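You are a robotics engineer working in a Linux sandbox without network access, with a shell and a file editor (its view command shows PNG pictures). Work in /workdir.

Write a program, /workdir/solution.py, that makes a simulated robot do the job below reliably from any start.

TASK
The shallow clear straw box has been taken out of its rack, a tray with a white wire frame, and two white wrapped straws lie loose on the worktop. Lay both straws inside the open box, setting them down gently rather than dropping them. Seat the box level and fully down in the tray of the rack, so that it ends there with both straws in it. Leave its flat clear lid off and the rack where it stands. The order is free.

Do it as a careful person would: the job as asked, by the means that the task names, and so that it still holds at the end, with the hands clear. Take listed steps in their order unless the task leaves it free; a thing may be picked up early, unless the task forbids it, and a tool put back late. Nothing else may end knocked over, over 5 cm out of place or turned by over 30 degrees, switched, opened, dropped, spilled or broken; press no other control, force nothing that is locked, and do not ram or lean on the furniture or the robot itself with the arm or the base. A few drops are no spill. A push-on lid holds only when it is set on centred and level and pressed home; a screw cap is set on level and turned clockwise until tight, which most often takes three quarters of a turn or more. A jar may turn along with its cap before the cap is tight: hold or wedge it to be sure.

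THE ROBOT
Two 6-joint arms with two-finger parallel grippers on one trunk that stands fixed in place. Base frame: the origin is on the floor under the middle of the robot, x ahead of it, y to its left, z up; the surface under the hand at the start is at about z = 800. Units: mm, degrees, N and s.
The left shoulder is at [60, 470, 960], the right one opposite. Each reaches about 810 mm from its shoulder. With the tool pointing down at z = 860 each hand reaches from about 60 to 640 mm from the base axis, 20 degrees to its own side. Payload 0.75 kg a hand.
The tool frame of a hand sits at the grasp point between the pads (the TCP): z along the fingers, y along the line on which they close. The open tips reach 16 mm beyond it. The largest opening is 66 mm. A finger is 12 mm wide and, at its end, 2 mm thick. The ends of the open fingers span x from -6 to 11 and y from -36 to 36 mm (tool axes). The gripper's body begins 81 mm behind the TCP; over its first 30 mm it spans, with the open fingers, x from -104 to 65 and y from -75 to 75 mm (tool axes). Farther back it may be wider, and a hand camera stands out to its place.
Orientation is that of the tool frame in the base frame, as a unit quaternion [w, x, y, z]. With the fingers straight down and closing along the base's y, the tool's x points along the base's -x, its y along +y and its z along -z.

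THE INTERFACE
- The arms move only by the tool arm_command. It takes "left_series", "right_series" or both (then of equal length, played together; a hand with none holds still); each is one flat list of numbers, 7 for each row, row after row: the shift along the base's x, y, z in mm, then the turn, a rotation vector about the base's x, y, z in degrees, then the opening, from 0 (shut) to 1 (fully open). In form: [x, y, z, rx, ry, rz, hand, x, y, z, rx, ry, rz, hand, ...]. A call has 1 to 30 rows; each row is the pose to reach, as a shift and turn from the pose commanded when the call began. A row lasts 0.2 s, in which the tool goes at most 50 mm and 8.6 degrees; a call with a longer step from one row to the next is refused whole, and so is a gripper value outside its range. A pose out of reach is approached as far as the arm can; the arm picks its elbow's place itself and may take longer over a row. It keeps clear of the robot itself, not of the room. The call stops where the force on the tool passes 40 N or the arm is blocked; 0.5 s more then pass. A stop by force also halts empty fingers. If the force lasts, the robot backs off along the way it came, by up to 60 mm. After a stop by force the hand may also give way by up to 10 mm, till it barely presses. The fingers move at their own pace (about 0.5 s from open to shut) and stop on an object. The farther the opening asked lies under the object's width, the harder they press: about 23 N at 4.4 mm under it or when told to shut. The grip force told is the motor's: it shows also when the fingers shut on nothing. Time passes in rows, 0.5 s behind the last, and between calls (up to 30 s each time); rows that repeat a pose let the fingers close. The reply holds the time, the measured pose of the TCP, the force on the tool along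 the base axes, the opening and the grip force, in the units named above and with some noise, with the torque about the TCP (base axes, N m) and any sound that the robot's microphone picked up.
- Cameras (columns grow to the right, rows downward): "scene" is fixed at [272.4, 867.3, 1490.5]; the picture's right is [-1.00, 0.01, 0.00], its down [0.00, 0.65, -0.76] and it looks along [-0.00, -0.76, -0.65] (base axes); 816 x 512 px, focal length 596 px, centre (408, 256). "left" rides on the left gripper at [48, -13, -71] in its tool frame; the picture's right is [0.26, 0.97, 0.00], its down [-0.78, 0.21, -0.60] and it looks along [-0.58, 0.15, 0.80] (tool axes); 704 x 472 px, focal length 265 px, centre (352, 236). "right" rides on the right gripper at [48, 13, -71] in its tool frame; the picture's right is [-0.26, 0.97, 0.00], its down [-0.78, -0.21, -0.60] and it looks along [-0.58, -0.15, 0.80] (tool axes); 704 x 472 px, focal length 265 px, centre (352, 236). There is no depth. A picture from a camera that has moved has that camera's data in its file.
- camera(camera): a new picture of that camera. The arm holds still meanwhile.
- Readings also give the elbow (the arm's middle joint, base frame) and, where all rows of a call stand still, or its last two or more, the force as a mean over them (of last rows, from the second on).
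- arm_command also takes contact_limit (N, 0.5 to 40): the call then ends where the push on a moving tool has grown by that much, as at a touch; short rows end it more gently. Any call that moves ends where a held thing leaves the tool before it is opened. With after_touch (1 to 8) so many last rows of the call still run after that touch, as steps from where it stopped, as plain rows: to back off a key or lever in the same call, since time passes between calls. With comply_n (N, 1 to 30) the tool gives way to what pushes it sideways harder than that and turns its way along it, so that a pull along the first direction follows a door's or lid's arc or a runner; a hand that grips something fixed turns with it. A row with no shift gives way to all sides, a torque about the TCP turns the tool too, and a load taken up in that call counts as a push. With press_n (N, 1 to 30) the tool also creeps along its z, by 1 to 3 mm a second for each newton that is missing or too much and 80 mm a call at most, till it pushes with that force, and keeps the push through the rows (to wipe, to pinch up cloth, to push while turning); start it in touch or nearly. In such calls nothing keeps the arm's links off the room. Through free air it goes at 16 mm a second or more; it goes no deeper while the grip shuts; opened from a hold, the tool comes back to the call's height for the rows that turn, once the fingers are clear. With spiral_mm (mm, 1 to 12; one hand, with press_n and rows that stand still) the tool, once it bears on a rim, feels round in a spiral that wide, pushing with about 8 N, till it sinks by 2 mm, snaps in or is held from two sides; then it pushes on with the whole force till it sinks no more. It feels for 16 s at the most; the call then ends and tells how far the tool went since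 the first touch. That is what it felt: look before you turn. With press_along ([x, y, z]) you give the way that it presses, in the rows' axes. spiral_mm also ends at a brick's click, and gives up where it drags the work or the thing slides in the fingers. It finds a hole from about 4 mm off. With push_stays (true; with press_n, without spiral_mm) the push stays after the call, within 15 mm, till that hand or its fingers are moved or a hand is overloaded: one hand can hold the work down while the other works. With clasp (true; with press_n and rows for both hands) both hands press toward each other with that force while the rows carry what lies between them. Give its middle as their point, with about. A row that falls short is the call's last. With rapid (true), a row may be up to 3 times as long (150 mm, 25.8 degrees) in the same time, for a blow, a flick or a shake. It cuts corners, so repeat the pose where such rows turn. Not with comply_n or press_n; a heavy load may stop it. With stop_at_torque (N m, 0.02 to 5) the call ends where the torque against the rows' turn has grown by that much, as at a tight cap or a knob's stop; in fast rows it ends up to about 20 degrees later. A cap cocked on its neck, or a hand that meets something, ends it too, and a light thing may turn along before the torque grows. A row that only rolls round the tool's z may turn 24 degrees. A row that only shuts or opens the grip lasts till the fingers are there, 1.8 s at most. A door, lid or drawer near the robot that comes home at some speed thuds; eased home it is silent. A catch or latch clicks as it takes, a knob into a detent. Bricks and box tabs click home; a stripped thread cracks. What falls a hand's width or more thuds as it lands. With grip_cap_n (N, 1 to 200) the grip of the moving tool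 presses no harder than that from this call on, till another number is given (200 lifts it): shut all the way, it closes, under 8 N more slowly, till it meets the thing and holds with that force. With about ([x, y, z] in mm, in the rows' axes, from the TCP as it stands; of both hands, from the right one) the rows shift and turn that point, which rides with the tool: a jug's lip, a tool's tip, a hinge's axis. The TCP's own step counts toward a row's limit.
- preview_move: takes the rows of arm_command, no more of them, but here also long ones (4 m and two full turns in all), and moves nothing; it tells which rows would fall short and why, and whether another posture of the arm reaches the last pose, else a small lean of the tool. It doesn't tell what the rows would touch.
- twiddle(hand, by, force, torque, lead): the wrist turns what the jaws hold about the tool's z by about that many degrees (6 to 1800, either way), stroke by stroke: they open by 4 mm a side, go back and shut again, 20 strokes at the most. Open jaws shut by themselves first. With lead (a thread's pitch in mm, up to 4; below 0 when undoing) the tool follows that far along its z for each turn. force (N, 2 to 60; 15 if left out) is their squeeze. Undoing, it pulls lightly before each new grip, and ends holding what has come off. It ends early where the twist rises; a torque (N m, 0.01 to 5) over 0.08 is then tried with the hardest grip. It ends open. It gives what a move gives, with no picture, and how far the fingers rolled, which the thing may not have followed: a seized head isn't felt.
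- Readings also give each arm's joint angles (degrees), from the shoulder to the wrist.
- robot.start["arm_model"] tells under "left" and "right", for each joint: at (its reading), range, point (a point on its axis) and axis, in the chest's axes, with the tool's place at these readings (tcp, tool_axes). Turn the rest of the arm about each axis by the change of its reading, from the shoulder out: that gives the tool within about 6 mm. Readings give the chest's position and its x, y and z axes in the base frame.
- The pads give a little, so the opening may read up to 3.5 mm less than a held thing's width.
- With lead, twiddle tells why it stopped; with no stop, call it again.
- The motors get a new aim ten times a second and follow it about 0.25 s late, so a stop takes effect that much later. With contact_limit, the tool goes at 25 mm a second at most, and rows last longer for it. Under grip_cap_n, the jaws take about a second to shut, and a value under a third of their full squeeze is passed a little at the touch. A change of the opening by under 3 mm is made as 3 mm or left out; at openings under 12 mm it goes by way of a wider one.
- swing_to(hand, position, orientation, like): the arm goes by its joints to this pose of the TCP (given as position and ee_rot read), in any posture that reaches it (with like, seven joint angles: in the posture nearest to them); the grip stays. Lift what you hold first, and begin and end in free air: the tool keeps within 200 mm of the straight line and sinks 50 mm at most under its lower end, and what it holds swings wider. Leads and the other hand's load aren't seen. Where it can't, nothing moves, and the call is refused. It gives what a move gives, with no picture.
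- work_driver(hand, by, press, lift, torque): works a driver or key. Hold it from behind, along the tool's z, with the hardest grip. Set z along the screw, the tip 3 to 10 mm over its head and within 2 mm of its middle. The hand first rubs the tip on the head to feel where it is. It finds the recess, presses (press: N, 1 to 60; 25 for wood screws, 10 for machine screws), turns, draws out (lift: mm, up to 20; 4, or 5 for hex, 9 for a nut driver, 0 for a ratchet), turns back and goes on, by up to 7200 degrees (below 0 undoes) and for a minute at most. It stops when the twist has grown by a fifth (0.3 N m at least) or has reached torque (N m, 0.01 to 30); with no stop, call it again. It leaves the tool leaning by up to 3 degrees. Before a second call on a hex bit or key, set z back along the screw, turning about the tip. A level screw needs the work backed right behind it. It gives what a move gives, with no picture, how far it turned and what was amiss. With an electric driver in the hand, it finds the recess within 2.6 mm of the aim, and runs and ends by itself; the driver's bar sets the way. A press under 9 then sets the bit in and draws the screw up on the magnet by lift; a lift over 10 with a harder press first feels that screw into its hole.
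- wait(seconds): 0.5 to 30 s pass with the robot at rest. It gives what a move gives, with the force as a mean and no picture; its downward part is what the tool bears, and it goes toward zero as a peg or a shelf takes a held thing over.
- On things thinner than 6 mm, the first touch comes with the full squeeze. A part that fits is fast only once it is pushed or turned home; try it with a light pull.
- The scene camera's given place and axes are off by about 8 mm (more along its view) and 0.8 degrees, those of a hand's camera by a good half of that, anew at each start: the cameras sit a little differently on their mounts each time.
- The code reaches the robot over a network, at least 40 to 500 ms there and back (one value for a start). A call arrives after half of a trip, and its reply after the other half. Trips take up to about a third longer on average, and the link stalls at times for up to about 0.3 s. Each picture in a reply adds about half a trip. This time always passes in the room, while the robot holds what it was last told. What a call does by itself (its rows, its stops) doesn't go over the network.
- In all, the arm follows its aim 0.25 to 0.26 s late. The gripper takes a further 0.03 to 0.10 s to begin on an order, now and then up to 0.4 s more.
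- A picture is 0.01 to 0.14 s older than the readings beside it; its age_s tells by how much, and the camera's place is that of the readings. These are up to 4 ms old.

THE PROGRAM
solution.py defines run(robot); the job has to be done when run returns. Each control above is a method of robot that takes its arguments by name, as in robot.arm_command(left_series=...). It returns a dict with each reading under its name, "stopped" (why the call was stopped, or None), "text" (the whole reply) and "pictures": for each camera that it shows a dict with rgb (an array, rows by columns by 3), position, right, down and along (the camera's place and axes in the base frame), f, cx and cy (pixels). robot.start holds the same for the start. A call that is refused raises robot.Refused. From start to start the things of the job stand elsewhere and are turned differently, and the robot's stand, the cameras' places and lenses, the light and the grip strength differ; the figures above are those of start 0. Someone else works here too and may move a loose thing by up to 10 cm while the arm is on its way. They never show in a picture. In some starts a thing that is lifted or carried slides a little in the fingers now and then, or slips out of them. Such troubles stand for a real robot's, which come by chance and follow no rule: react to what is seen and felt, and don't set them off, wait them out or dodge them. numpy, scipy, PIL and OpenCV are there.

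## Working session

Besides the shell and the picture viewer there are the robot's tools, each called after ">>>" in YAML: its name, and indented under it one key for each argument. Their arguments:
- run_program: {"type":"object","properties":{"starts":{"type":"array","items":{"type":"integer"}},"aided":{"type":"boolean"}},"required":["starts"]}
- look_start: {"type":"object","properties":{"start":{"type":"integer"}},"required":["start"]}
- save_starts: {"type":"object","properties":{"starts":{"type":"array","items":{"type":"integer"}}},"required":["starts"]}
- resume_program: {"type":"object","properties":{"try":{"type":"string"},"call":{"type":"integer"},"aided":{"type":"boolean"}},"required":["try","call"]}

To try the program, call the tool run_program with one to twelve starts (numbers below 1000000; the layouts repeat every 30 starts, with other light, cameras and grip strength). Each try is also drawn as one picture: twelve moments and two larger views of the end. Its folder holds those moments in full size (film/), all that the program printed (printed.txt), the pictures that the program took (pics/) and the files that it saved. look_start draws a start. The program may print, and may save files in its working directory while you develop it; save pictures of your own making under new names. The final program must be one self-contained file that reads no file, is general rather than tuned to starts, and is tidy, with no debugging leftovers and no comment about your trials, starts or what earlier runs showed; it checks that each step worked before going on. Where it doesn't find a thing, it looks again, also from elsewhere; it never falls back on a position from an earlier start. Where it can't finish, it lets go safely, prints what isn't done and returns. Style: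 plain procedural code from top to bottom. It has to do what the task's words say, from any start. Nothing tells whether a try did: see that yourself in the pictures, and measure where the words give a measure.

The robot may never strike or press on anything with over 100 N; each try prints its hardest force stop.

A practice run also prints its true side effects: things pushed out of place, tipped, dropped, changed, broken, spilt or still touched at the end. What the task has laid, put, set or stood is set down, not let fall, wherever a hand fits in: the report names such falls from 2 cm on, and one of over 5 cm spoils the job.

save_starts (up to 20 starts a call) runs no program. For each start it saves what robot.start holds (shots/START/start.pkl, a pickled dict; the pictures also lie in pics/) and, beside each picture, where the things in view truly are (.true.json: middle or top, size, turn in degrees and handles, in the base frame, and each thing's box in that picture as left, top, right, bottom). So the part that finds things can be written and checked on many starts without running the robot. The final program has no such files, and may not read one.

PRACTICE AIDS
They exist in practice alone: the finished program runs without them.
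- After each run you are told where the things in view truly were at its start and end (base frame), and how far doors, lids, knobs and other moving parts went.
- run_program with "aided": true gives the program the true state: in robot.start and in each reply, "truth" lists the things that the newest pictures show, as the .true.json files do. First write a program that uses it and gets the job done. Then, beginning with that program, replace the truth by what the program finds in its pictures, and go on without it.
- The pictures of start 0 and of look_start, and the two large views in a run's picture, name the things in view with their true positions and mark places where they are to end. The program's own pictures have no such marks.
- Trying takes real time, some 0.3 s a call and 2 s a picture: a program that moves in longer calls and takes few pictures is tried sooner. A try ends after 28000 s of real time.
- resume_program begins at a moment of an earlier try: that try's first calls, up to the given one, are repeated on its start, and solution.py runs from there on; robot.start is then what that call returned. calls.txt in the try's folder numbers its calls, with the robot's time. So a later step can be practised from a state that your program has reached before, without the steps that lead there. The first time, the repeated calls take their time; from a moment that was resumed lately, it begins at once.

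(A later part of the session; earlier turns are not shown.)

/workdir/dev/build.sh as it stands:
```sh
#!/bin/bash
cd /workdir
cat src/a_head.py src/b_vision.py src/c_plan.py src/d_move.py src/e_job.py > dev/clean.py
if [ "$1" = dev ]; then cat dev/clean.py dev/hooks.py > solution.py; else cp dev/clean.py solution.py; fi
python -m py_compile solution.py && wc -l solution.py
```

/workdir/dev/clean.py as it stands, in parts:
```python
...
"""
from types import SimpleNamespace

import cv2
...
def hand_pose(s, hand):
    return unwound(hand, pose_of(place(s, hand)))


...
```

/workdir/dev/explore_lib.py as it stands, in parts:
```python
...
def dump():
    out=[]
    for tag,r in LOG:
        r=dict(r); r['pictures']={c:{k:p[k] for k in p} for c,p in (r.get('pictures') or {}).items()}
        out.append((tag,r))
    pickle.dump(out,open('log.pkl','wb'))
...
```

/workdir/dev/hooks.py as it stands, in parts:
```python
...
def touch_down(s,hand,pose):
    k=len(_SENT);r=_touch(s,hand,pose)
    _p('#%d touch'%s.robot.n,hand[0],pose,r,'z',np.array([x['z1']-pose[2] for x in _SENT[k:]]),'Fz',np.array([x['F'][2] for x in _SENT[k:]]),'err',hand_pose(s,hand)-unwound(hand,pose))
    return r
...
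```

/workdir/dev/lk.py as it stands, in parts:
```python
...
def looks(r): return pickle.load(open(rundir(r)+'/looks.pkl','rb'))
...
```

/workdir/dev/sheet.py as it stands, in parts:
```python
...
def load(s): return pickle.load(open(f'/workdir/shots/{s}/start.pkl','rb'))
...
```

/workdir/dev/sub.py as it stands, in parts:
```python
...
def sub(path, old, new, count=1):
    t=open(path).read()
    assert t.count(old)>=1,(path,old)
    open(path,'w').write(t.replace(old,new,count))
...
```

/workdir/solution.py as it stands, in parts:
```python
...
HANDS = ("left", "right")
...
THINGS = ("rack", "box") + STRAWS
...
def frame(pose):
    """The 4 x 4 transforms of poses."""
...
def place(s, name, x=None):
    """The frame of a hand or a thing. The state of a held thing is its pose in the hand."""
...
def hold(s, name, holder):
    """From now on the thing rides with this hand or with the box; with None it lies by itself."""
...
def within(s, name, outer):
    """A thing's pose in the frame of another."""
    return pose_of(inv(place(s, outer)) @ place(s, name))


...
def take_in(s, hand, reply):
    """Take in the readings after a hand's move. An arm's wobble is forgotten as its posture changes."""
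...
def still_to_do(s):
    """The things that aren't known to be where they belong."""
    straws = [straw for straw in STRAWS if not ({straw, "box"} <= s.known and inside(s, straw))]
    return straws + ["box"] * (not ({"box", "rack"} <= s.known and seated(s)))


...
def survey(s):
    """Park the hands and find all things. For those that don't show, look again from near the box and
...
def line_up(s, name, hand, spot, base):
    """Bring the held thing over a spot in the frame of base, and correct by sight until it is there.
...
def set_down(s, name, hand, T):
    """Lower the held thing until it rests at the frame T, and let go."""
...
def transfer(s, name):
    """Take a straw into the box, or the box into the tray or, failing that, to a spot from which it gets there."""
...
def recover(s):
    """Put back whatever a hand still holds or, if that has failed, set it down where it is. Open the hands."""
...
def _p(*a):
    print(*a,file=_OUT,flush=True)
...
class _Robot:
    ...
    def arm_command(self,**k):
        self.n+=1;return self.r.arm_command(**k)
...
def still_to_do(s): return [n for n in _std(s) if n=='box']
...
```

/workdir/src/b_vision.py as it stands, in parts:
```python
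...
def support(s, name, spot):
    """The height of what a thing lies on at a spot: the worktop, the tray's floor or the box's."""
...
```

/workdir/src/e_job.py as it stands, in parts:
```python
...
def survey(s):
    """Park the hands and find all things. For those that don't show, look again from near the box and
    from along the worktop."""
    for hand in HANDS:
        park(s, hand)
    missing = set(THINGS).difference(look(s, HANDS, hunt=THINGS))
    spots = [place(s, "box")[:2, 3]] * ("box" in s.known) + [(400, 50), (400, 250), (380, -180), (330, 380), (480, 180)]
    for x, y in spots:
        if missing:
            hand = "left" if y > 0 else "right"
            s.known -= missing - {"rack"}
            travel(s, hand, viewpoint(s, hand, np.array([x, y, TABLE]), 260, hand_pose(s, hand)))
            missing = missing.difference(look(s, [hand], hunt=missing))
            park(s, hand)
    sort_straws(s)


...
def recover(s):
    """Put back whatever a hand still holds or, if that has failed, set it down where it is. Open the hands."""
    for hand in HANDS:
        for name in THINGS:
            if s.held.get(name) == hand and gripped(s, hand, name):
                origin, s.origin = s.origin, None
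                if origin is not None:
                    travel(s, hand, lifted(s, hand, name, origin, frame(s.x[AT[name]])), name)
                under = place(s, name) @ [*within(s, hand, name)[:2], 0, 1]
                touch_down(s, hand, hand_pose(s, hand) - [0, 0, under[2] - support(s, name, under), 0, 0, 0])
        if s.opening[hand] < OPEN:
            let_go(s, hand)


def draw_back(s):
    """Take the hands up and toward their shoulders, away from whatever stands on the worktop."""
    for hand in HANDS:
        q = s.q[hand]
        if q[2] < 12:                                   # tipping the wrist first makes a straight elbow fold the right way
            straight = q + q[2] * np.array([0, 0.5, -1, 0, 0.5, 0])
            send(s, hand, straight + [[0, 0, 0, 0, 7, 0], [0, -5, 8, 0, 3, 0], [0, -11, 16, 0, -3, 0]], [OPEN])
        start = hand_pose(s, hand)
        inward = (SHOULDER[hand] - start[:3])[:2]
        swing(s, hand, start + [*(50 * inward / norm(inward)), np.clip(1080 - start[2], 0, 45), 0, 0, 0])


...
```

View /workdir/dev/v.png

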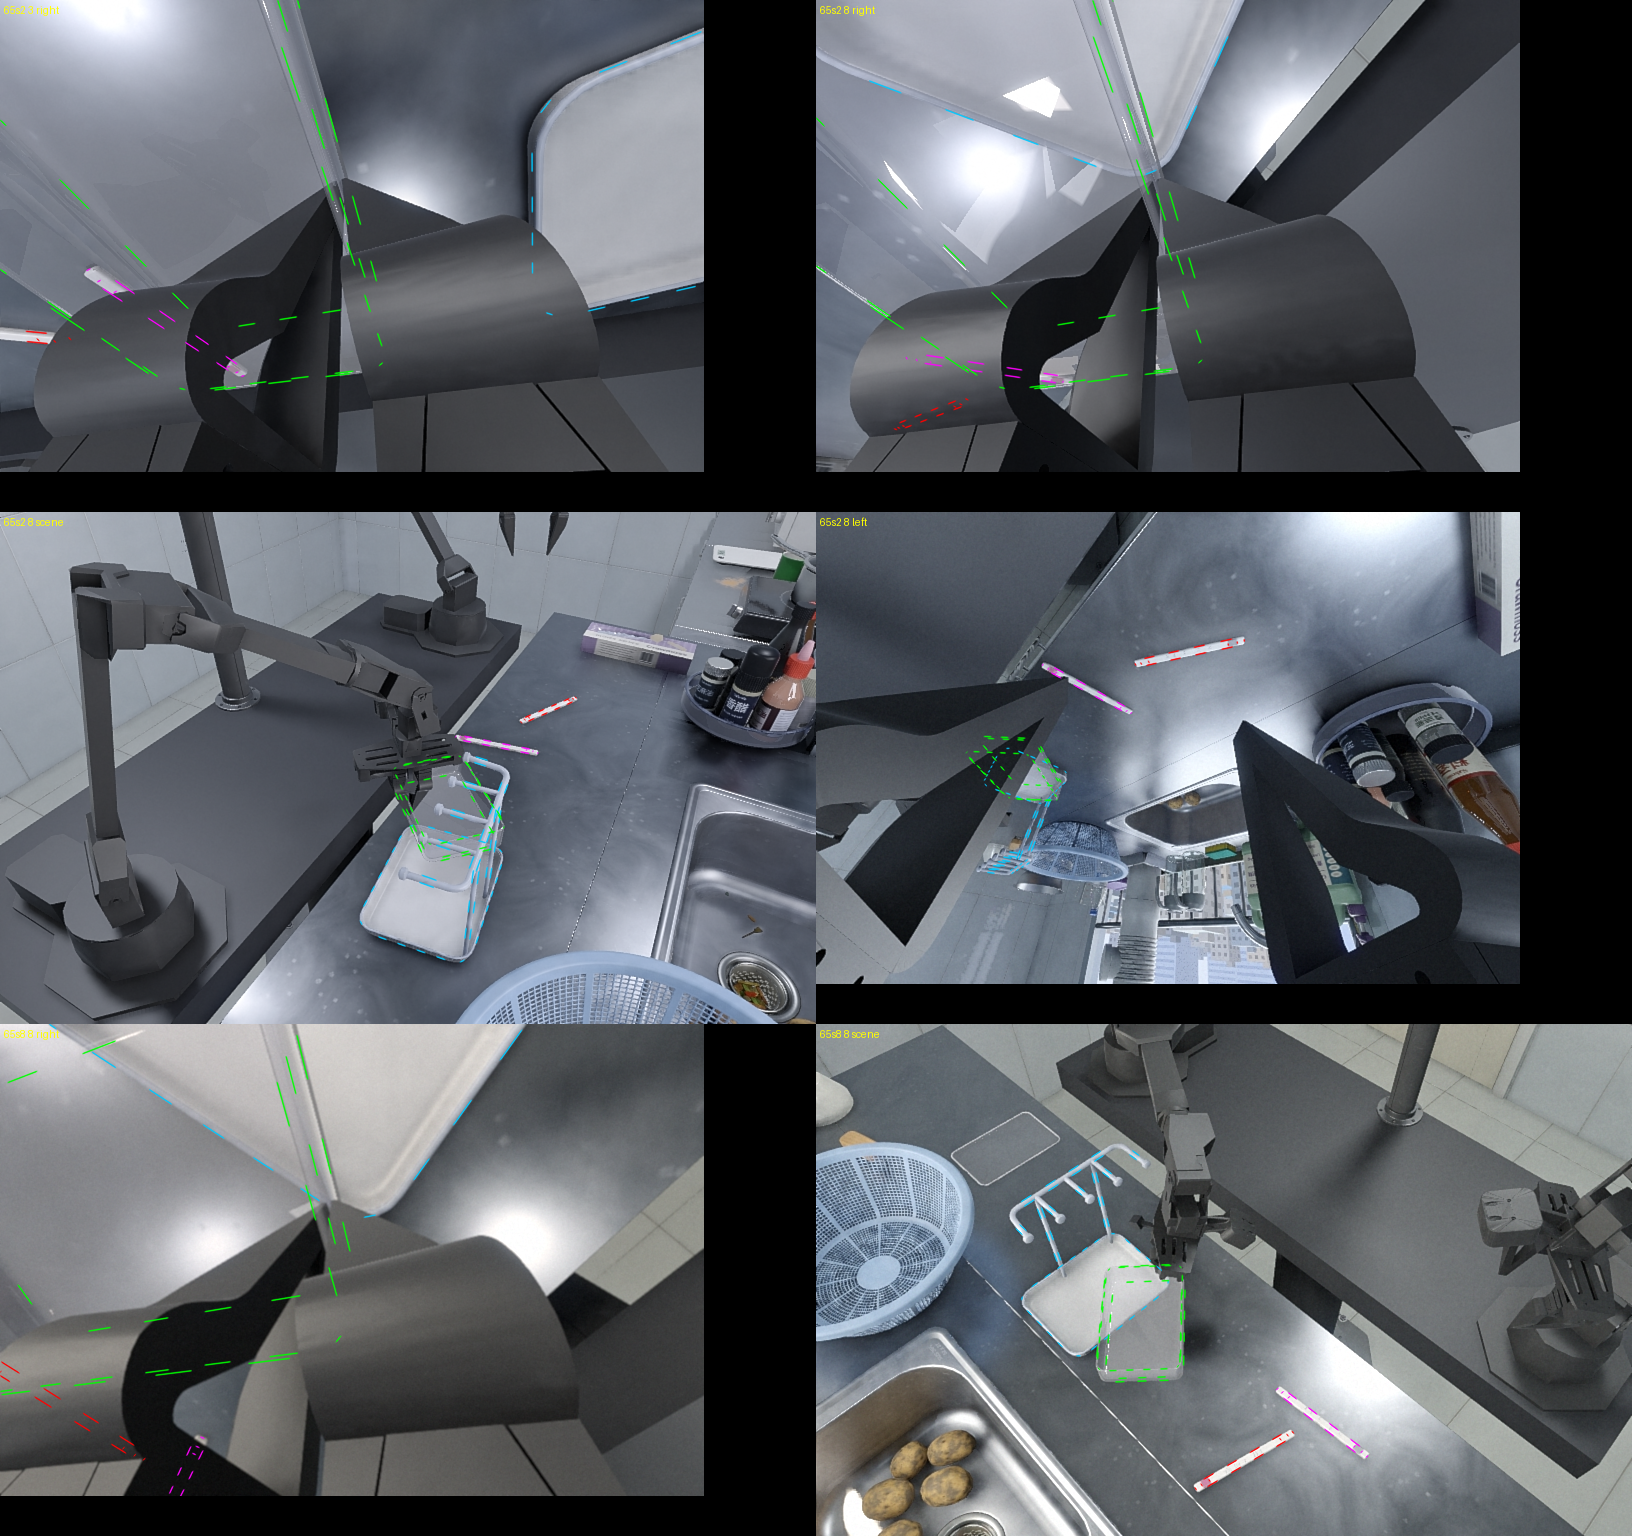

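```bash
cd /workdir && sed -n 155,165p runs/061_start1/calls.txt | cut -c1-200; cat > dev/resume.py <<'EOF'

# test harness: go on from a recorded moment, with the box in the hand
def run(robot):
    r=_Robot(robot)
    L=pickle.load(open(SRC+'/looks.pkl','rb'))[LOOK];S=pickle.load(open(SRC+'/sent.pkl','rb'))
    s=SimpleNamespace(**{'tries':dict.fromkeys(THINGS,0),'amiss':set(),**L['after']});s.robot=r
    k=next(i for i,x in enumerate(S) if x['t0']>=L['after']['reply']['clock'] and x['held'].get('box') in HANDS)
    hand=S[k]['hand'];s.q[hand]=S[k]['q0'];s.opening[hand]=0;s.handled.add('box')
    s.origin=place(s,'box');hold(s,'box',hand)
    take_in(s,hand,{**robot.start,'stopped':None});s.command[hand]=S[k]['commands'][-1]
    try:
        try:
            line_up(s,'box',hand,frame([3,0,4,0,0,0]),'rack')
            set_down(s,'box',hand,place(s,'rack')@frame([3,0,4,0,0,0]))
        except Setback as e: print('Setback',e)
        for i in range(ROUNDS):
            try:
                recover(s);survey(s)
                if not still_to_do(s): break
                transfer(s,still_to_do(s)[0])
            except Setback as e: print('Setback',e)
        print(still_to_do(s))
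    finally: pickle.dump(_LOG,open('looks.pkl','wb'));pickle.dump(_SENT,open('sent.pkl','wb'))
EOF
dev/build.sh dev && (echo "SRC,LOOK,ROUNDS='/workdir/runs/061_start1',17,4"; cat dev/resume.py) >> solution.py
```

```text
155 367.9 s arm_command
156 369.8 s arm_command
157 372.0 s arm_command
158 374.0 s arm_command
159 376.7 s arm_command
160 384.0 s arm_command
161 385.3 s arm_command
162 386.5 s arm_command
163 388.2 s arm_command
164 389.0 s swing_to
165 396.3 s arm_command
1420 solution.py
```

>>> resume_program:
  try: "061_start1"
  call: 159
  aided: true

```text
start 1: the program ran to its end; ended at 751 s after 184 calls; force stops 0; side effects: none; picture: runs/066_start1/film.png
truly, at the start (base frame, mm): wrapped straw middle [376.0, 146.0, 803.0], turned 175.0 degrees; clear straw box middle [435.0, -68.0, 820.0], turned 91.0 degrees; wrapped straw middle [439.0, 173.0, 803.0], turned 17.0 degrees; cup rack top [425.0, -230.0, 804.0], turned -96.0 degrees; cup rack middle [447.0, -232.0, 904.0], turned -96.0 degrees; bottle cap middle [671.0, 299.0, 954.0], turned -20.0 degrees; sesame oil bottle middle [616.0, 341.0, 870.0], turned -30.0 degrees; vinegar bottle middle [671.0, 299.0, 880.0], turned -20.0 degrees; bottle cap middle [663.0, 356.0, 930.0], turned -50.0 degrees; chilli oil bottle middle [663.0, 356.0, 877.0], turned -50.0 degrees; bottle cap middle [731.0, 313.0, 981.0], turned 2.0 degrees
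truly, at the end (base frame, mm): wrapped straw middle [426.0, -226.0, 811.0], turned -117.0 degrees; clear straw box middle [425.0, -233.0, 824.0], turned 84.0 degrees; wrapped straw middle [422.0, -245.0, 811.0], turned -117.0 degrees; cup rack top [425.0, -230.0, 804.0], turned -96.0 degrees; cup rack middle [447.0, -232.0, 904.0], turned -96.0 degrees; glove box middle [450.0, 550.0, 821.0], turned -90.0 degrees; straw box lid middle [330.0, -650.0, 802.0], turned -90.0 degrees; top left unit drawer middle [349.0, 455.0, 689.0], slid to 0.0 (shut 0.0, open 273.0); bottle cap middle [616.0, 341.0, 917.0], turned -30.0 degrees
truly, parts that move: left sink cupboard door turns from 0 (shut) to 108 (open) degrees: 0 at the start, 0 to 0 on the way, 0 at the end; right sink cupboard door turns from 0 (shut) to 108 (open) degrees: 0 at the start, 0 to 0 on the way, 0 at the end; top left unit drawer slides from 0 (shut) to 273 (open) mm: 0 at the start, 0 to 0 on the way, 0 at the end
Setback the box has slid in the fingers
Setback the box has slid in the fingers
[]
```

```bash
cd /workdir && grep -E "INJECT|watch|^     box |!|touch|CHOOSE|fingers" runs/066_start1/trace.txt | cut -c1-240
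```

```text
     box    slr [350.8 -51.3 807.1 -75.6  -0.   -4.5] right t170/0.9 ERR [ 0.4  0.1  0.1 -0.6  5. ]
   ! watch_box Setback('the box has slid in the fingers')
#18 touch r [ 276.5 -101.6  850.9  -75.5   14.5    0.1] None z [11.   9.6  8.5  7.6  6.6  5.3  4.5  2.7  2.   1.3 -0.2 -0.6 -0.7 -0.7 -0.6] Fz [ 4.8  5.2  5.6  6.3  5.8  6.6  6.1  5.7  6.   6.2  5.8  8.4  7.4  9.5 -1.8] err [-0.1  0.9 -0.6 
#19 fingers r 16 -> 16.1 0.0 [ 276.7 -100.5  850.4  -75.3   14.9    0.5]
#22 fingers r 66.0 -> 65.8 0.1 [ 228.4 -399.7 1090.8   55.1  -15.1    0.2]
     box    slr [351.4 -46.4 800.6 -75.7   0.6   0.5]  t96/1.0 | t183/1.0 [169 153 28] ERR [-2.7  3.4  0.6  0.3  0. ]
     box    s-r [351.8 -46.9 800.8 -75.6   0.4   0.4]  t95/1.0 | t247/1.0 ERR [-2.3  2.9  0.8  0.4  0. ]
CHOOSE box ('5.0', 'right', array([ 29.5, -87.7,  34. ,  -0. ,  15. ,   0. ]), array([ 426. , -234.1,  804.1,  -96.2,    0. ,   -0.1])) 1.5s
     box    s-r [351.5 -46.9 800.7 -75.7   0.4   0.2]  t111/1.0 | t265/1.0 [272 93 66] ERR [-2.6  2.9  0.7  0.3  0. ]
     box    s-r [351.3 -46.8 800.8 -75.8   0.2   0.3]  t96/0.9 | t160/0.9 [104 70 45] ERR [-2.8  3.1  0.8  0.2  0. ]
#36 fingers r 28 -> 27.8 0.0 [275.6 -97.3 871.5 -75.4  14.7  -0.3]
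#39 fingers r 0 -> 2.3 20.6 [273.3 -96.6 834.4 -76.   15.2   0.3]
     box    slr [345.9 -48.1 808.3 -76.1   0.1  -3.9] right t177/0.9 ERR [-1.8  3.2  0.2 -0.1  5. ]
   ! watch_box Setback('the box has slid in the fingers')
#58 touch r [273.2 -97.9 853.9 -76.2  15.1   0.4] None z [12.4 10.1  8.7  8.   6.9  5.6  4.9  2.9  2.   1.2  0.2 -1.1 -1.4 -1.4 -1.3] Fz [ 5.7  5.5  5.6  5.9  5.8  5.8  5.1  6.7  5.4  6.   5.2  6.7  6.9  7.6 -0.3] err [-1.1  1.3 -1.3  0.3  
#59 fingers r 16 -> 16.1 0.1 [271.8 -96.3 852.6 -75.9  15.7   0.6]
#62 fingers r 66.0 -> 65.5 0.0 [ 229.2 -399.6 1090.5   55.5  -15.4    0.1]
     box    slr [347.4 -46.6 800.6 -76.3  -0.3   0.4]  t100/1.0 | t190/1.0 [188 85 41] ERR [-2.8  2.5  0.6 -0.3  0. ]
CHOOSE box ('5.1', 'right', array([ 29.5, -87.7,  34. ,  -0. ,  15. ,   0. ]), array([ 425.3, -233.6,  804. ,  -96.3,    0. ,   -0.1])) 1.6s
     box    s-r [346.9 -46.7 800.6 -76.2  -0.2   0.2]  t112/1.0 | t255/1.0 [262 69] ERR [-3.2  2.3  0.6 -0.2  0. ]
     box    s-r [347.  -46.6 800.8 -76.3  -0.4   0.2]  t107/0.9 | t181/0.9 [163 110 98] ERR [-3.1  2.5  0.8 -0.3  0. ]
#72 fingers r 28 -> 27.6 0.0 [272.8 -96.9 873.6 -76.   14.3   0.2]
#75 fingers r 0 -> 2.3 20.3 [268.  -96.  835.  -76.4  14.5   0.3]
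     box    slr [348.8 -53.4 832.2 -77.9  -1.8  -1. ] right t140/0.9 ERR [ 3.   0.3  2.2 -0.9  1. ]
   watch 28.9
     box    slr [327.  -77.1 834.9 -67.   -0.2  -0.7] right t157/0.9 ERR [3.2 1.  2.9 0.  1. ]
   watch 33.7
     box    s-r [312.8 -93.4 838.5 -60.2   0.6  -0.4] right t175/0.9 ERR [ 3.1  1.5  2.5 -0.2  1. ]
   watch 37.3
     box    s-r [ 297.6 -112.3  842.4  -53.6    1.3    0.3] right t178/0.9 ERR [ 2.8  0.2  2.4 -0.6  1. ]
   watch 40.7
     box    s-r [ 283.4 -131.5  844.6  -46.8    0.5    0.4] right t178/0.9 ERR [ 4.4  1.3  3.6 -0.8  3. ]
   watch 43.5
     box    s-r [ 281.9 -148.3  845.7  -46.5   -0.3    0.3] right t182/0.9 ERR [ 4.7  1.7  2.7 -0.5  3. ]
   watch 44.9
     box    s-r [ 295.5 -172.5  845.7  -54.4   -0.9    0.3] right t181/0.9 ERR [ 4.2  1.7  2.7 -0.4  3. ]
   watch 44.4
     box    s-r [ 301.8 -188.6  843.8  -59.5   -1.3   -0.3] right t184/0.8 ERR [ 2.6  0.9  1.8 -0.5  3. ]
   watch 42.0
     box    s-r [ 315.5 -212.9  844.   -67.8   -1.2   -0.3] right t195/0.8 ERR [3.4 1.5 2.  0.2 3. ]
   watch 42.4
     box    s-r [ 320.6 -229.9  844.4  -73.4   -1.3   -0.3] right t170/0.8 ERR [ 2.5  1.6  1.4 -0.4  3. ]
   watch 42.8
     box    s-r [ 330.3 -258.2  842.7  -81.8   -1.5   -0.7] right t141/0.7 ERR [3.5 1.3 1.7 0.2 3. ]
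   watch 40.3
     box    s-r [ 336.3 -273.9  844.7  -86.7   -1.8   -0.5] right t129/0.8 ERR [3.4 1.7 2.7 0.3 3. ]
   watch 42.3
     box    s-r [ 341.  -305.4  843.   -95.6   -4.7   -0.8] right t149/0.8 ERR [ 3.5  2.2  1.9 -0.6  3. ]
   watch 37.2
     box    s-r [ 348.9 -309.6  842.7  -89.    -4.4   -1.1] right t150/0.8 ERR [ 3.3  1.9  1.6 -0.   3. ]
   watch 36.8
     box    s-r [ 352.2 -303.7  842.6  -74.3   -1.9   -0.3] right t173/0.7 ERR [ 2.1  1.   1.6 -0.3  3. ]
   watch 40.2
     box    s-r [ 352.1 -296.8  839.4  -62.8   -1.9   -0.6] right t183/0.8 ERR [2.  0.9 1.4 0.2 3. ]
   watch 36.7
     box    s-r [ 372.4 -282.3  839.   -69.8   -1.4   -0.2] right t133/0.8 ERR [2.3 1.1 1.  0.2 3. ]
   watch 37.4
     box    slr [ 391.6 -266.9  835.8  -78.6   -1.4   -0.6] right t142/0.7 ERR [ 1.7  0.6 -0.2  0.4  3. ]
   watch 33.6
     box    slr [ 404.9 -254.7  833.5  -85.8   -2.1   -0.8] right t183/0.8 ERR [ 1.1 -0.9 -0.5  0.2  3. ]
   watch 30.3
     box    slr [ 422.4 -239.5  832.3  -94.6   -2.2   -1.2] right t219/0.9 ERR [-0.2 -1.7 -0.7 -0.6  3. ]
   watch 28.5
     box    slr [ 426.  -233.9  838.4  -95.6   -0.    -0.1] right t338/0.9 ERR [ 1.1 -0.8  0.4 -0.6  0. ]
#173 touch r [ 333.4 -253.   840.   -95.8   17.     0.9] None z [9.1 7.3 6.2 5.1 4.4 3.4 2.6 1.1 1.  0.7 0.7] Fz [ 5.8  5.4  6.   6.9  6.5  6.4  6.5  7.   8.  10.5 -2.7] err [0.7 0.3 0.7 0.  0.2 0.5]
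#174 fingers r 16 -> 16.3 0.0 [ 333.9 -252.9  840.7  -95.8   17.2    1.4]
#177 fingers r 66.0 -> 66.0 0.0 [ 346.3 -236.8 1037.9  -95.8   17.3    1.4]
     box    s-r [ 427.  -232.3  805.5  -96.1    0.9    0. ]  t107/0.9 | t236/0.9 [185] ERR [ 1.9  0.4  1.5 -0.1  0. ]
     box    slr [ 426.  -232.2  804.8  -96.4    1.2   -0.2]  t122/0.9 | t199/0.9 [49 7] ERR [ 1.   0.3  0.8 -0.4  0. ]
```

```bash
cd /workdir && cat > dev/inject.py <<'EOF'

# test harness: only the box is moved, and the fingers open for a moment once
_std=still_to_do
def still_to_do(s): return [n for n in _std(s) if n=='box']
_wb=watch_box;_N=[0,0]
def watch_box(s,hand):
    d=norm(within(s,'box','rack')[:2])
    if d<[130,100,70,40][int(s.robot.start['right_position'][0]*10)%4] and not _N[1]:
        _N[1]=1
        r=s.robot.arm_command(**{hand+'_series':[0,0,0,0,0,0,6/66,0,0,0,0,0,0,0,0,0,0,0,0,0,0,0,0,0,0,0,0,0]});_p('INJECT',d,r[hand+'_opening'],r[hand+'_grasp_force'],r['stopped'])
        s.reply=r
    return _wb(s,hand)
EOF
dev/build.sh dev && cat dev/inject.py >> solution.py
```

```text
1420 solution.py
```

>>> run_program:
  starts: [2,8,12,15,19,20]
  aided: true

```text
start 2: the program ran to its end; ended at 254 s after 121 calls; force stops 0; side effects: none; picture: runs/067_start2/film.png
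truly, at the start (base frame, mm): wrapped straw middle [290.0, 150.0, 803.0], turned 101.0 degrees; clear straw box middle [400.0, 40.0, 820.0], turned -90.0 degrees; wrapped straw middle [342.0, 316.0, 803.0], turned -27.0 degrees; cup rack top [341.0, -212.0, 804.0], turned -172.0 degrees; cup rack middle [344.0, -234.0, 904.0], turned -172.0 degrees; bottle cap middle [616.0, 441.0, 917.0], turned -30.0 degrees; bottle cap middle [671.0, 399.0, 954.0], turned -20.0 degrees
truly, at the end (base frame, mm): wrapped straw middle [290.0, 150.0, 803.0], turned 101.0 degrees; clear straw box middle [339.0, -213.0, 824.0], turned -172.0 degrees; wrapped straw middle [342.0, 316.0, 803.0], turned -27.0 degrees; cup rack top [341.0, -212.0, 804.0], turned -172.0 degrees; cup rack middle [344.0, -234.0, 904.0], turned -172.0 degrees; straw box lid middle [330.0, -550.0, 802.0], turned -90.0 degrees; bottle cap middle [616.0, 441.0, 917.0], turned -30.0 degrees; glove box middle [450.0, 650.0, 821.0], turned -90.0 degrees
truly, parts that move: top left unit drawer slides from 0 (shut) to 273 (open) mm: 0 at the start, 0 to 0 on the way, 0 at the end; right sink cupboard door turns from 0 (shut) to 108 (open) degrees: 0 at the start, 0 to 0 on the way, 0 at the end
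Setback: the box has slid in the fingers
Both straws lie in the box, and the box is seated.

start 8: the program ran to its end; ended at 433 s after 170 calls; force stops 0; side effects: none; picture: runs/067_start8/film.png
truly, at the start (base frame, mm): wrapped straw middle [496.0, 260.0, 803.0], turned -105.0 degrees; clear straw box middle [380.0, 102.0, 820.0], turned 17.0 degrees; wrapped straw middle [379.0, 298.0, 803.0], turned 5.0 degrees; cup rack top [470.0, -100.0, 804.0], turned 90.0 degrees; cup rack middle [448.0, -100.0, 904.0], turned 90.0 degrees; bottle cap middle [666.0, 491.0, 917.0], turned -30.0 degrees
truly, at the end (base frame, mm): wrapped straw middle [496.0, 260.0, 803.0], turned -105.0 degrees; clear straw box middle [470.0, -101.0, 824.0], turned -90.0 degrees; wrapped straw middle [379.0, 298.0, 803.0], turned 5.0 degrees; cup rack top [470.0, -100.0, 804.0], turned 90.0 degrees; straw box lid middle [380.0, -500.0, 802.0], turned -90.0 degrees; cup rack middle [448.0, -100.0, 904.0], turned 90.0 degrees
truly, parts that move: right sink cupboard door turns from 0 (shut) to 108 (open) degrees: 0 at the start, 0 to 0 on the way, 0 at the end; left sink cupboard door turns from 0 (shut) to 108 (open) degrees: 0 at the start, 0 to 0 on the way, 0 at the end; top left unit drawer slides from 0 (shut) to 273 (open) mm: 0 at the start, 0 to 0 on the way, 0 at the end
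Setback: the box is no longer where it was
Setback: the box is not between the fingers
Setback: the box is no longer where it was
Both straws lie in the box, and the box is seated.

start 12: the program ran to its end; ended at 232 s after 122 calls; force stops 0; side effects: none; picture: runs/067_start12/film.png
truly, at the start (base frame, mm): wrapped straw middle [439.0, 191.0, 803.0], turned -101.0 degrees; clear straw box middle [295.0, 79.0, 820.0], turned -90.0 degrees; wrapped straw middle [289.0, 296.0, 803.0], turned -130.0 degrees; cup rack top [420.0, -100.0, 804.0], turned 90.0 degrees; cup rack middle [398.0, -100.0, 904.0], turned 90.0 degrees
truly, at the end (base frame, mm): wrapped straw middle [439.0, 191.0, 803.0], turned -101.0 degrees; clear straw box middle [423.0, -97.0, 824.0], turned 89.0 degrees; wrapped straw middle [289.0, 296.0, 803.0], turned -130.0 degrees; cup rack top [420.0, -100.0, 804.0], turned 90.0 degrees; straw box lid middle [330.0, -500.0, 802.0], turned -90.0 degrees; cup rack middle [398.0, -100.0, 904.0], turned 90.0 degrees; bottle cap middle [616.0, 491.0, 917.0], turned -30.0 degrees
truly, parts that move: left sink cupboard door turns from 0 (shut) to 108 (open) degrees: 0 at the start, 0 to 0 on the way, 0 at the end
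Setback: the box is not between the fingers
Both straws lie in the box, and the box is seated.

start 15: the program ran to its end; ended at 194 s after 96 calls; force stops 0; side effects: none; picture: runs/067_start15/film.png
truly, at the start (base frame, mm): wrapped straw middle [348.0, 89.0, 803.0], turned -108.0 degrees; clear straw box middle [289.0, -94.0, 820.0], turned -100.0 degrees; wrapped straw middle [413.0, 234.0, 803.0], turned -77.0 degrees; cup rack top [343.0, -292.0, 804.0], turned 93.0 degrees; cup rack middle [321.0, -293.0, 904.0], turned 93.0 degrees
truly, at the end (base frame, mm): wrapped straw middle [348.0, 89.0, 803.0], turned -108.0 degrees; clear straw box middle [346.0, -290.0, 824.0], turned -85.0 degrees; wrapped straw middle [413.0, 234.0, 803.0], turned -77.0 degrees; cup rack top [343.0, -292.0, 804.0], turned 93.0 degrees; cup rack middle [321.0, -293.0, 904.0], turned 93.0 degrees; glove box middle [450.0, 550.0, 821.0], turned -90.0 degrees; straw box lid middle [330.0, -650.0, 802.0], turned -90.0 degrees; bottle cap middle [616.0, 341.0, 917.0], turned -30.0 degrees
truly, parts that move: top left unit drawer slides from 0 (shut) to 273 (open) mm: 0 at the start, 0 to 0 on the way, 0 at the end; left sink cupboard door turns from 0 (shut) to 108 (open) degrees: 0 at the start, 0 to 0 on the way, 0 at the end; right sink cupboard door turns from 0 (shut) to 108 (open) degrees: 0 at the start, 0 to 0 on the way, 0 at the end
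Setback: the right arm was stopped: stopped in row 5 (right hand): the held thing left the tool; the commanded pose is now the measured one
Both straws lie in the box, and the box is seated.

start 19: the program ran to its end; ended at 318 s after 152 calls; force stops 0; side effects: none; picture: runs/067_start19/film.png
truly, at the start (base frame, mm): wrapped straw middle [449.0, 152.0, 803.0], turned -69.0 degrees; clear straw box middle [324.0, 7.0, 820.0], turned 87.0 degrees; wrapped straw middle [336.0, 337.0, 803.0], turned 160.0 degrees; cup rack top [310.0, -218.0, 804.0], turned 153.0 degrees; cup rack middle [300.0, -238.0, 904.0], turned 153.0 degrees; bottle cap middle [616.0, 441.0, 917.0], turned -30.0 degrees; bottle cap middle [671.0, 399.0, 954.0], turned -20.0 degrees
truly, at the end (base frame, mm): wrapped straw middle [449.0, 152.0, 803.0], turned -69.0 degrees; clear straw box middle [308.0, -217.0, 824.0], turned -27.0 degrees; wrapped straw middle [336.0, 337.0, 803.0], turned 160.0 degrees; cup rack top [310.0, -218.0, 804.0], turned 153.0 degrees; cup rack middle [300.0, -238.0, 904.0], turned 153.0 degrees; straw box lid middle [330.0, -550.0, 802.0], turned -90.0 degrees; glove box middle [450.0, 650.0, 821.0], turned -90.0 degrees; bottle cap middle [616.0, 441.0, 917.0], turned -30.0 degrees
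truly, parts that move: top left unit drawer slides from 0 (shut) to 273 (open) mm: 0 at the start, 0 to 0 on the way, 0 at the end; left sink cupboard door turns from 0 (shut) to 108 (open) degrees: 0 at the start, 0 to 0 on the way, 0 at the end; right sink cupboard door turns from 0 (shut) to 108 (open) degrees: 0 at the start, 0 to 0 on the way, 0 at the end
Setback: the box has slid in the fingers
Setback: the box has slid in the fingers
Both straws lie in the box, and the box is seated.

start 20: the program ran to its end; ended at 180 s after 99 calls; force stops 0; side effects: none; picture: runs/067_start20/film.png
truly, at the start (base frame, mm): wrapped straw middle [277.0, 164.0, 803.0], turned 70.0 degrees; clear straw box middle [389.0, 52.0, 820.0], turned -89.0 degrees; wrapped straw middle [355.0, 251.0, 803.0], turned -117.0 degrees; cup rack top [300.0, -198.0, 804.0], turned 14.0 degrees; cup rack middle [295.0, -177.0, 904.0], turned 14.0 degrees; bottle cap middle [671.0, 399.0, 954.0], turned -20.0 degrees; vinegar bottle middle [671.0, 399.0, 880.0], turned -20.0 degrees; bottle cap middle [731.0, 413.0, 981.0], turned 2.0 degrees; chilli oil bottle middle [663.0, 456.0, 877.0], turned -50.0 degrees; jar lid middle [638.0, 528.0, 902.0], turned -90.0 degrees
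truly, at the end (base frame, mm): wrapped straw middle [277.0, 164.0, 803.0], turned 70.0 degrees; clear straw box middle [303.0, -198.0, 824.0], turned 14.0 degrees; wrapped straw middle [355.0, 251.0, 803.0], turned -117.0 degrees; cup rack top [300.0, -198.0, 804.0], turned 14.0 degrees; cup rack middle [295.0, -177.0, 904.0], turned 14.0 degrees; straw box lid middle [330.0, -550.0, 802.0], turned -90.0 degrees; bottle cap middle [616.0, 441.0, 917.0], turned -30.0 degrees; glove box middle [450.0, 650.0, 821.0], turned -90.0 degrees; sesame oil bottle middle [616.0, 441.0, 870.0], turned -30.0 degrees
truly, parts that move: left sink cupboard door turns from 0 (shut) to 108 (open) degrees: 0 at the start, 0 to 0 on the way, 0 at the end
Both straws lie in the box, and the box is seated.
```

```bash
cd /workdir && for s in 8 19 2; do echo == $s; grep -E "INJECT|^     box |!|CHOOSE" runs/067_start$s/trace.txt | grep -v -E "^     box .*(right|left) t" | cut -c1-170; done
```

```text
== 8
     box    slr [381.4 104.6 799.2  16.9   0.3   0.4]  [122] | t203/1.0 [188 48 23] ERR [ 1.5  2.5 -0.8 -0.1  0. ]
CHOOSE box ('5.1', 'right', array([-58.7, -48.7,  35.6,  90. , -15. ,  -0. ]), array([471.4, -94.8, 804.1, -90.1,  -0.3,  -0.4])) 1.0s
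     box    s-r [381.1 100.9 799.4  17.2   0.1   0.1]  t142/1.0 | t238/1.0 [228 97] ERR [ 1.2 -1.1 -0.6  0.2  0. ]
     box    s-r [336.5  71.  799.9  17.3   0.2  -0.1]  t-27/0.8 | t-53/0.8 [134 42 24] ERR [ 0.6 -1.9 -0.1 -0.7  0. ]
     box    slr [336.2  71.6 799.6  17.6   0.5   0.1]  t128/1.0 | t194/1.0 [178] ERR [ 0.4 -1.4 -0.4 -0.4  0. ]
CHOOSE box ('4.6', 'right', array([-29.5, -87.7,  34. , 180. ,  15. ,   0. ]), array([471.6, -98.2, 804.8, -90. ,  -0.1,  -0.3])) 1.0s
     box    s-r [336.2  70.7 799.8  17.8   0.6  -0.1]  t134/1.0 | t201/1.0 [188 6 5] ERR [ 0.4 -2.2 -0.2 -0.2  0. ]
     box    s-r [336.2  70.4 799.7  17.7   0.6  -0.2]  t117/0.8 | t152/0.8 [139] ERR [ 0.4 -2.5 -0.3 -0.3  0. ]
INJECT 29.69951454983917 0.0 25.5 None
   ! watch_box Setback('the box is not between the fingers')
     box    unknown [19 16 16] | [7 7 0]
     box    unknown [22 14] | [28 17 14]
     box    -l- [ 363.8 -402.   799.9  -89.5    1.1   -0.1]  [24 16 12] | [80 62 37] ERR [-109.1 -323.4  -17.1   -8.5    7. ]
CHOOSE box ('5.6', 'right', array([-29.5, -87.7,  34. , 180. ,  15. ,   0. ]), array([ 471.1, -100. ,  805.5,  -89.9,   -0.1,   -0.1])) 2.6s
     box    --- [ 363.7 -402.4  799.9  -89.5    1.1   -0.1]  t-3/0.8 | t-14/0.8 [23 20 -13] ERR [-109.2 -323.8  -17.1   -8.5    7. ]
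     box    --- [ 364.4 -402.3  799.9  -89.5    1.1   -0.1]  t-2/0.8 | t-20/1.0 [14 8 7] ERR [-108.5 -323.6  -17.1   -8.5    7. ]
     box    unknown [19 17 11] | [19 17 11]
     box    unknown [20 16 14] | [30 27 27]
     box    unknown [24 12 10] | [53 24 20]
     box    unknown [27 19 19] | [27 19 19]
     box    unknown [23] | [23 13]
     box    sl- [475.4 -80.1 817.5 -81.3   5.8   4.3]  [19 14] | [73 16 16] ERR [ 1.2 -3.3  0.4 -0.3  7. ]
CHOOSE box ('5.6', 'right', array([-29.5, -87.7,  34. , 180. ,  15. ,   0. ]), array([470.9, -99.6, 805.6, -89.9,  -0.1,  -0.1])) 0.0s
     box    s-r [475.6 -80.6 817.9 -80.7   5.8   4.2]  t25/0.8 | t66/0.9 [47 -23] ERR [ 1.5 -3.8  0.8  0.3  7. ]
     box    s-r [475.3 -80.3 818.2 -80.9   5.9   4. ]  t32/0.7 | t57/0.7 [] ERR [ 1.3 -3.6  1.1  0.1  7. ]
     box    --- [ 470.7 -102.8  805.5  -90.     0.     0. ]  t8/0.5 | t26/1.0 [31 22 15] ERR [ 0.7 -1.8  1.5 -0.   0. ]
     box    slr [ 470.7 -103.7  805.6  -90.    -0.1   -0.8]  t23/0.7 | t105/0.8 [99 3] ERR [ 1.  -2.7  1.6 -0.   0. ]
== 19
     box    slr [324.7   5.5 799.4  87.4  -0.3  -0.3]  [63 35 27] | t151/1.0 [137 46 29] ERR [ 0.6 -1.6 -0.6  0.4  0. ]
CHOOSE box ('3.9', 'right', array([-58.7,   3. ,  35. ,  90. ,  -0. ,   0. ]), array([ 309.9, -217.7,  804.3,  -26.8,    0.1,    0.2])) 1.0s
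     box    s-r [328.8   4.5 799.8  87.4  -0.3  -0.4]  t79/1.0 | t187/1.0 [169 71 58] ERR [ 4.6 -2.6 -0.2  0.4  0. ]
     box    s-r [328.5   4.3 799.8  87.3  -0.3  -0.3]  t54/0.8 | t117/0.8 [106 63 29] ERR [ 4.4 -2.8 -0.2  0.3  0. ]
   ! watch_box Setback('the box has slid in the fingers')
     box    slr [314.2 -69.5 812.6  45.    8.6  -3.4]  t48/1.0 | t63/1.0 [106 21] ERR [11.4  0.5 -0.7  1.   9. ]
CHOOSE box ('3.3', 'right', array([-58.7,   3. ,  35. ,  90. ,  -0. ,   0. ]), array([ 320.7, -216.5,  804. ,  -26.4,   -0.3,    0.2])) 0.9s
     box    s-r [314.8 -69.4 812.9  44.7   8.3  -3.3]  t94/1.0 | t198/1.0 [152] ERR [12.   0.4 -0.3  0.7  9. ]
     box    s-r [315.1 -69.3 813.   44.7   8.4  -3.4]  t64/0.8 | t107/0.8 [56 17 8] ERR [12.3  0.6 -0.3  0.7  9. ]
INJECT 124.25962983348992 2.1 33.0 None
   ! watch_box Setback('the box has slid in the fingers')
     box    s-r [301.8 -93.2 812.2  20.3   6.8  -7.8]  t22/1.0 | t20/1.0 [81 5 -10] ERR [ 6.1 -0.9 -5.2  1.3  9. ]
CHOOSE box ('3.1', 'right', array([-58.7,   3. ,  35. ,  90. ,  -0. ,   0. ]), array([ 320.4, -216.8,  804. ,  -26.3,   -0.3,    0.2])) 0.8s
     box    s-r [303.3 -92.2 813.3  19.4   6.3  -6.5]  t108/1.0 | t158/1.0 [161] ERR [ 7.6 -0.4 -4.   0.4  9. ]
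     box    s-r [303.7 -92.2 813.5  19.2   6.5  -6.4]  t71/0.8 | t103/0.8 [67 21] ERR [ 8.1 -0.4 -3.7  0.2  9. ]
     box    s-r [ 319.1 -216.1  803.9  -26.8    0.1    0.5]  t64/0.7 | t118/0.8 [104] ERR [11.1  0.8 -0.1  0.2  0. ]
     box    s-r [ 318.7 -216.1  803.9  -26.7    0.3    0.7]  t76/0.8 | t95/0.8 [73 60 -19] ERR [10.7  0.7 -0.1  0.3  0. ]
== 2
     box    slr [399.6  40.3 799.5 -90.5   0.    0.3]  [115 107 56] | t269/0.9 [254 91 59] ERR [-0.5  0.3 -0.5 -0.5  0. ]
CHOOSE box ('4.3', 'right', array([ 58.7,  -3. ,  35. , -90. ,  -0. ,   0. ]), array([ 336.3, -212.5,  804.4, -172.7,   -0. ,   -0.2])) 2.0s
     box    s-r [400.7  39.4 799.6 -90.4  -0.1   0.3]  t127/0.9 | t233/0.9 [219 72] ERR [ 0.5 -0.6 -0.4 -0.4  0. ]
     box    s-r [400.7  39.2 799.7 -90.4  -0.2   0.3]  t70/0.5 | t137/0.5 [123 58 44] ERR [ 0.6 -0.7 -0.3 -0.4  0. ]
INJECT 126.20624565395906 2.0 32.8 None
   ! watch_box Setback('the box has slid in the fingers')
     box    slr [ 306.1  -92.   814.  -136.9   -4.3    6.6]  t43/0.8 | t55/0.8 [107] ERR [ 5.6 -3.4 -0.2  0.1  8. ]
CHOOSE box ('3.2', 'right', array([ 58.7,  -3. ,  35. , -90. ,  -0. ,   0. ]), array([ 343.1, -215.6,  804.1, -172.5,    0.3,   -0.1])) 1.0s
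     box    s-r [ 305.7  -92.1  813.9 -137.    -4.4    6.5]  t94/0.8 | t219/1.0 [173] ERR [ 5.2 -3.4 -0.3  0.   8. ]
     box    s-r [ 305.5  -91.7  813.7 -136.9   -4.4    6.5]  t50/0.5 | t95/0.5 [] ERR [ 5.  -3.  -0.5  0.1  8. ]
     box    s-r [ 343.7 -216.4  804.  -172.6    0.5    0.3]  t45/0.7 | t108/0.8 [81 43 19] ERR [ 4.5 -3.4 -0.  -0.6  0. ]
     box    s-r [ 344.1 -216.1  803.9 -172.2    0.7    0.2]  t56/0.8 | t87/0.7 [71 55 25] ERR [ 4.9 -3.1 -0.1 -0.2  0. ]
```

```bash
cd /workdir && grep -E "INJECT|^     (box|rack) |!|watch|register|touch" runs/067_start19/trace.txt | head -42 | cut -c1-170
```

```text
   register left [ 0.3  0.3  1.  -1.6  0.8 -0.9] 
   register right [ 2.8  1.6  5.6  0.4 -3.3 -0.2] 
     rack   slr [ 312.6 -219.1  800.3  153.2   -0.1   -0.2]  [191 70] | t352/1.0 [335 155] ERR [ 2.6 -1.1  0.3  0.2  0. ]
     box    slr [324.7   5.5 799.4  87.4  -0.3  -0.3]  [63 35 27] | t151/1.0 [137 46 29] ERR [ 0.6 -1.6 -0.6  0.4  0. ]
   register right [-3.7  2.2 -0.7 -0.2 -0.5 -0.5] 
     rack   s-r [ 315.3 -220.4  800.1  153.3    0.1   -0.2]  t209/1.0 | t238/1.0 ERR [ 5.3 -2.4  0.1  0.3  0. ]
     box    s-r [328.8   4.5 799.8  87.4  -0.3  -0.4]  t79/1.0 | t187/1.0 [169 71 58] ERR [ 4.6 -2.6 -0.2  0.4  0. ]
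     rack   s-- [ 314.7 -220.7  800.2  153.3    0.    -0.1]  t195/0.9 | t202/0.9 ERR [ 4.7 -2.7  0.2  0.3  0. ]
     box    s-r [328.5   4.3 799.8  87.3  -0.3  -0.3]  t54/0.8 | t117/0.8 [106 63 29] ERR [ 4.4 -2.8 -0.2  0.3  0. ]
     rack   sl- [ 314.2 -221.3  800.2  153.4    0.1   -0.1]  t203/1.0 | t219/1.0 ERR [ 4.2 -3.3  0.2  0.4  0. ]
     box    sl- [329.4   4.5 833.9  87.4  -0.3  -0.2] right t115/0.7 ERR [ 3.3 -3.6 -0.1  0.4  0. ]
   watch 33.3
     rack   slr [ 314.4 -221.4  800.3  153.4    0.1   -0.1]  t209/1.0 | t238/1.0 ERR [ 4.3 -3.4  0.3  0.4  0. ]
     box    sl- [318.7 -37.  833.7  63.6   0.1  -0.2] right t104/0.7 ERR [ 3.7 -2.9 -0.3  0.6  0. ]
   watch 33.3
     rack   s-r [ 314.3 -221.7  800.3  153.4    0.1   -0.1]  t207/1.0 | t236/1.0 ERR [ 4.2 -3.7  0.3  0.4  0. ]
     box    sl- [312.5 -54.9 833.1  54.9   0.4  -0.3] right t97/0.8 ERR [ 3.5 -3.7  0.1 -0.1  0. ]
   watch 32.4
     rack   slr [ 314.1 -221.4  800.3  153.5    0.1   -0.1]  t206/1.0 | t231/1.0 ERR [ 4.1 -3.4  0.3  0.5  0. ]
     box    sl- [308.8 -70.5 818.1  44.7  -2.4  -2.2] right t75/0.9 ERR [ 4.6 -1.6 -0.9  0.7  2. ]
   ! watch_box Setback('the box has slid in the fingers')
#40 touch r [ 261.6 -110.4  852.8  134.5    0.2   -0.3] None z [13.7 13.5 13.5 13.5 13.4 13.3 13.2] Fz [ 9.  11.2 12.8 15.8 16.7 15.9  0. ] err [-0.3  1.2 13.2 -0.  -0.2 
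     rack   slr [ 323.4 -217.9  800.   153.6    0.3   -0.2]  t204/1.0 | t342/1.0 [321 140 9] ERR [13.3  0.1 -0.   0.6  0. ]
     box    slr [314.2 -69.5 812.6  45.    8.6  -3.4]  t48/1.0 | t63/1.0 [106 21] ERR [11.4  0.5 -0.7  1.   9. ]
     rack   s-r [ 323.3 -217.9  800.   153.7    0.3   -0.2]  t201/1.0 | t246/1.0 ERR [13.2  0.1 -0.   0.7  0. ]
     box    s-r [314.8 -69.4 812.9  44.7   8.3  -3.3]  t94/1.0 | t198/1.0 [152] ERR [12.   0.4 -0.3  0.7  9. ]
     rack   s-r [ 323.2 -217.9  799.9  153.7    0.3   -0.2]  t202/1.0 | t222/1.0 ERR [13.2  0.1 -0.1  0.7  0. ]
     box    s-r [315.1 -69.3 813.   44.7   8.4  -3.4]  t64/0.8 | t107/0.8 [56 17 8] ERR [12.3  0.6 -0.3  0.7  9. ]
     rack   slr [ 323.1 -218.1  799.9  153.7    0.3   -0.2]  t205/1.0 | t235/1.0 ERR [13.1 -0.1 -0.1  0.7  0. ]
     box    sl- [313.9 -69.7 844.8  44.5   8.3  -2.9] right t100/0.8 ERR [12.2  0.1 -0.5  0.5  9. ]
   watch 32.6
     rack   slr [ 323.1 -218.   799.9  153.7    0.3   -0.2]  t203/1.0 | t239/1.0 ERR [13.  -0.  -0.1  0.7  0. ]
     box    sl- [311.2 -80.6 840.1  31.2   6.9  -1.3] right t107/0.8 ERR [13.  -0.9 -0.   0.2  8. ]
   watch 31.6
INJECT 124.25962983348992 2.1 33.0 None
     rack   slr [ 323.  -218.   799.9  153.7    0.3   -0.2]  t194/1.0 | t217/1.0 ERR [12.9 -0.  -0.1  0.7  0. ]
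     box    s-- [310.2 -94.3 820.8  18.8   2.   -8.9] right t64/0.9 ERR [15.9 -0.2  2.6 -0.2 10. ]
   ! watch_box Setback('the box has slid in the fingers')
#82 touch r [ 254.5 -109.7  851.1  109.8    2.3    6.1] None z [22.8 21.  19.3 18.3 16.9 15.1 14.6 14.6 14.6 14.6 14.6 14.6] Fz [ 6.8  8.7  7.6  8.5  8.3  9.7 12.5 13.3 1
     rack   slr [ 323.1 -218.1  800.   153.7    0.3   -0.2]  t197/1.0 | t339/1.0 [318 137] ERR [13.1 -0.1 -0.   0.7  0. ]
     box    s-r [301.8 -93.2 812.2  20.3   6.8  -7.8]  t22/1.0 | t20/1.0 [81 5 -10] ERR [ 6.1 -0.9 -5.2  1.3  9. ]
     rack   s-r [ 323.2 -218.2  800.   153.7    0.3   -0.2]  t195/1.0 | t259/1.0 ERR [13.2 -0.2 -0.   0.7  0. ]
```

```bash
cd /workdir && cat > /tmp/ed.py <<'EOF'
import sys; sys.path.insert(0,'/workdir/dev')
from sub import *
sub(A,'from types import SimpleNamespace\n','from contextlib import suppress\nfrom types import SimpleNamespace\n')
sub(E,'''                touch_down(s, hand, hand_pose(s, hand) - [0, 0, under[2] - support(s, name, under), 0, 0, 0])
''','''                with suppress(Setback):                 # a stop on the way down is a landing, too
                    touch_down(s, hand, hand_pose(s, hand) - [0, 0, under[2] - support(s, name, under), 0, 0, 0])
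''')
sub(E,'''    spots = [place(s, "box")[:2, 3]] * ("box" in s.known) + [(400, 50), (400, 250), (380, -180), (330, 380), (480, 180)]
    for x, y in spots:
''','''    spots = [place(s, "box")[:2, 3]] * ("box" in s.known | s.handled)
    for x, y in spots + [(400, 50), (400, 250), (380, -180), (330, 380), (480, 180)]:
''')
sub(E,'''    draw_back(s)
    for rounds_left''','''    with suppress(Setback, robot.Refused):
        draw_back(s)
    for rounds_left''')
EOF
python /tmp/ed.py && dev/build.sh dev && sed -n '/^def draw_back/,/^def run/p' src/e_job.py
```

```text
1423 solution.py
def draw_back(s):
    """Take the hands up and toward their shoulders, away from whatever stands on the worktop."""
    for hand in HANDS:
        q = s.q[hand]
        if q[2] < 12:                                   # tipping the wrist first makes a straight elbow fold the right way
            straight = q + q[2] * np.array([0, 0.5, -1, 0, 0.5, 0])
            send(s, hand, straight + [[0, 0, 0, 0, 7, 0], [0, -5, 8, 0, 3, 0], [0, -11, 16, 0, -3, 0]], [OPEN])
        start = hand_pose(s, hand)
        inward = (SHOULDER[hand] - start[:3])[:2]
        swing(s, hand, start + [*(50 * inward / norm(inward)), np.clip(1080 - start[2], 0, 45), 0, 0, 0])


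def run(robot):
```

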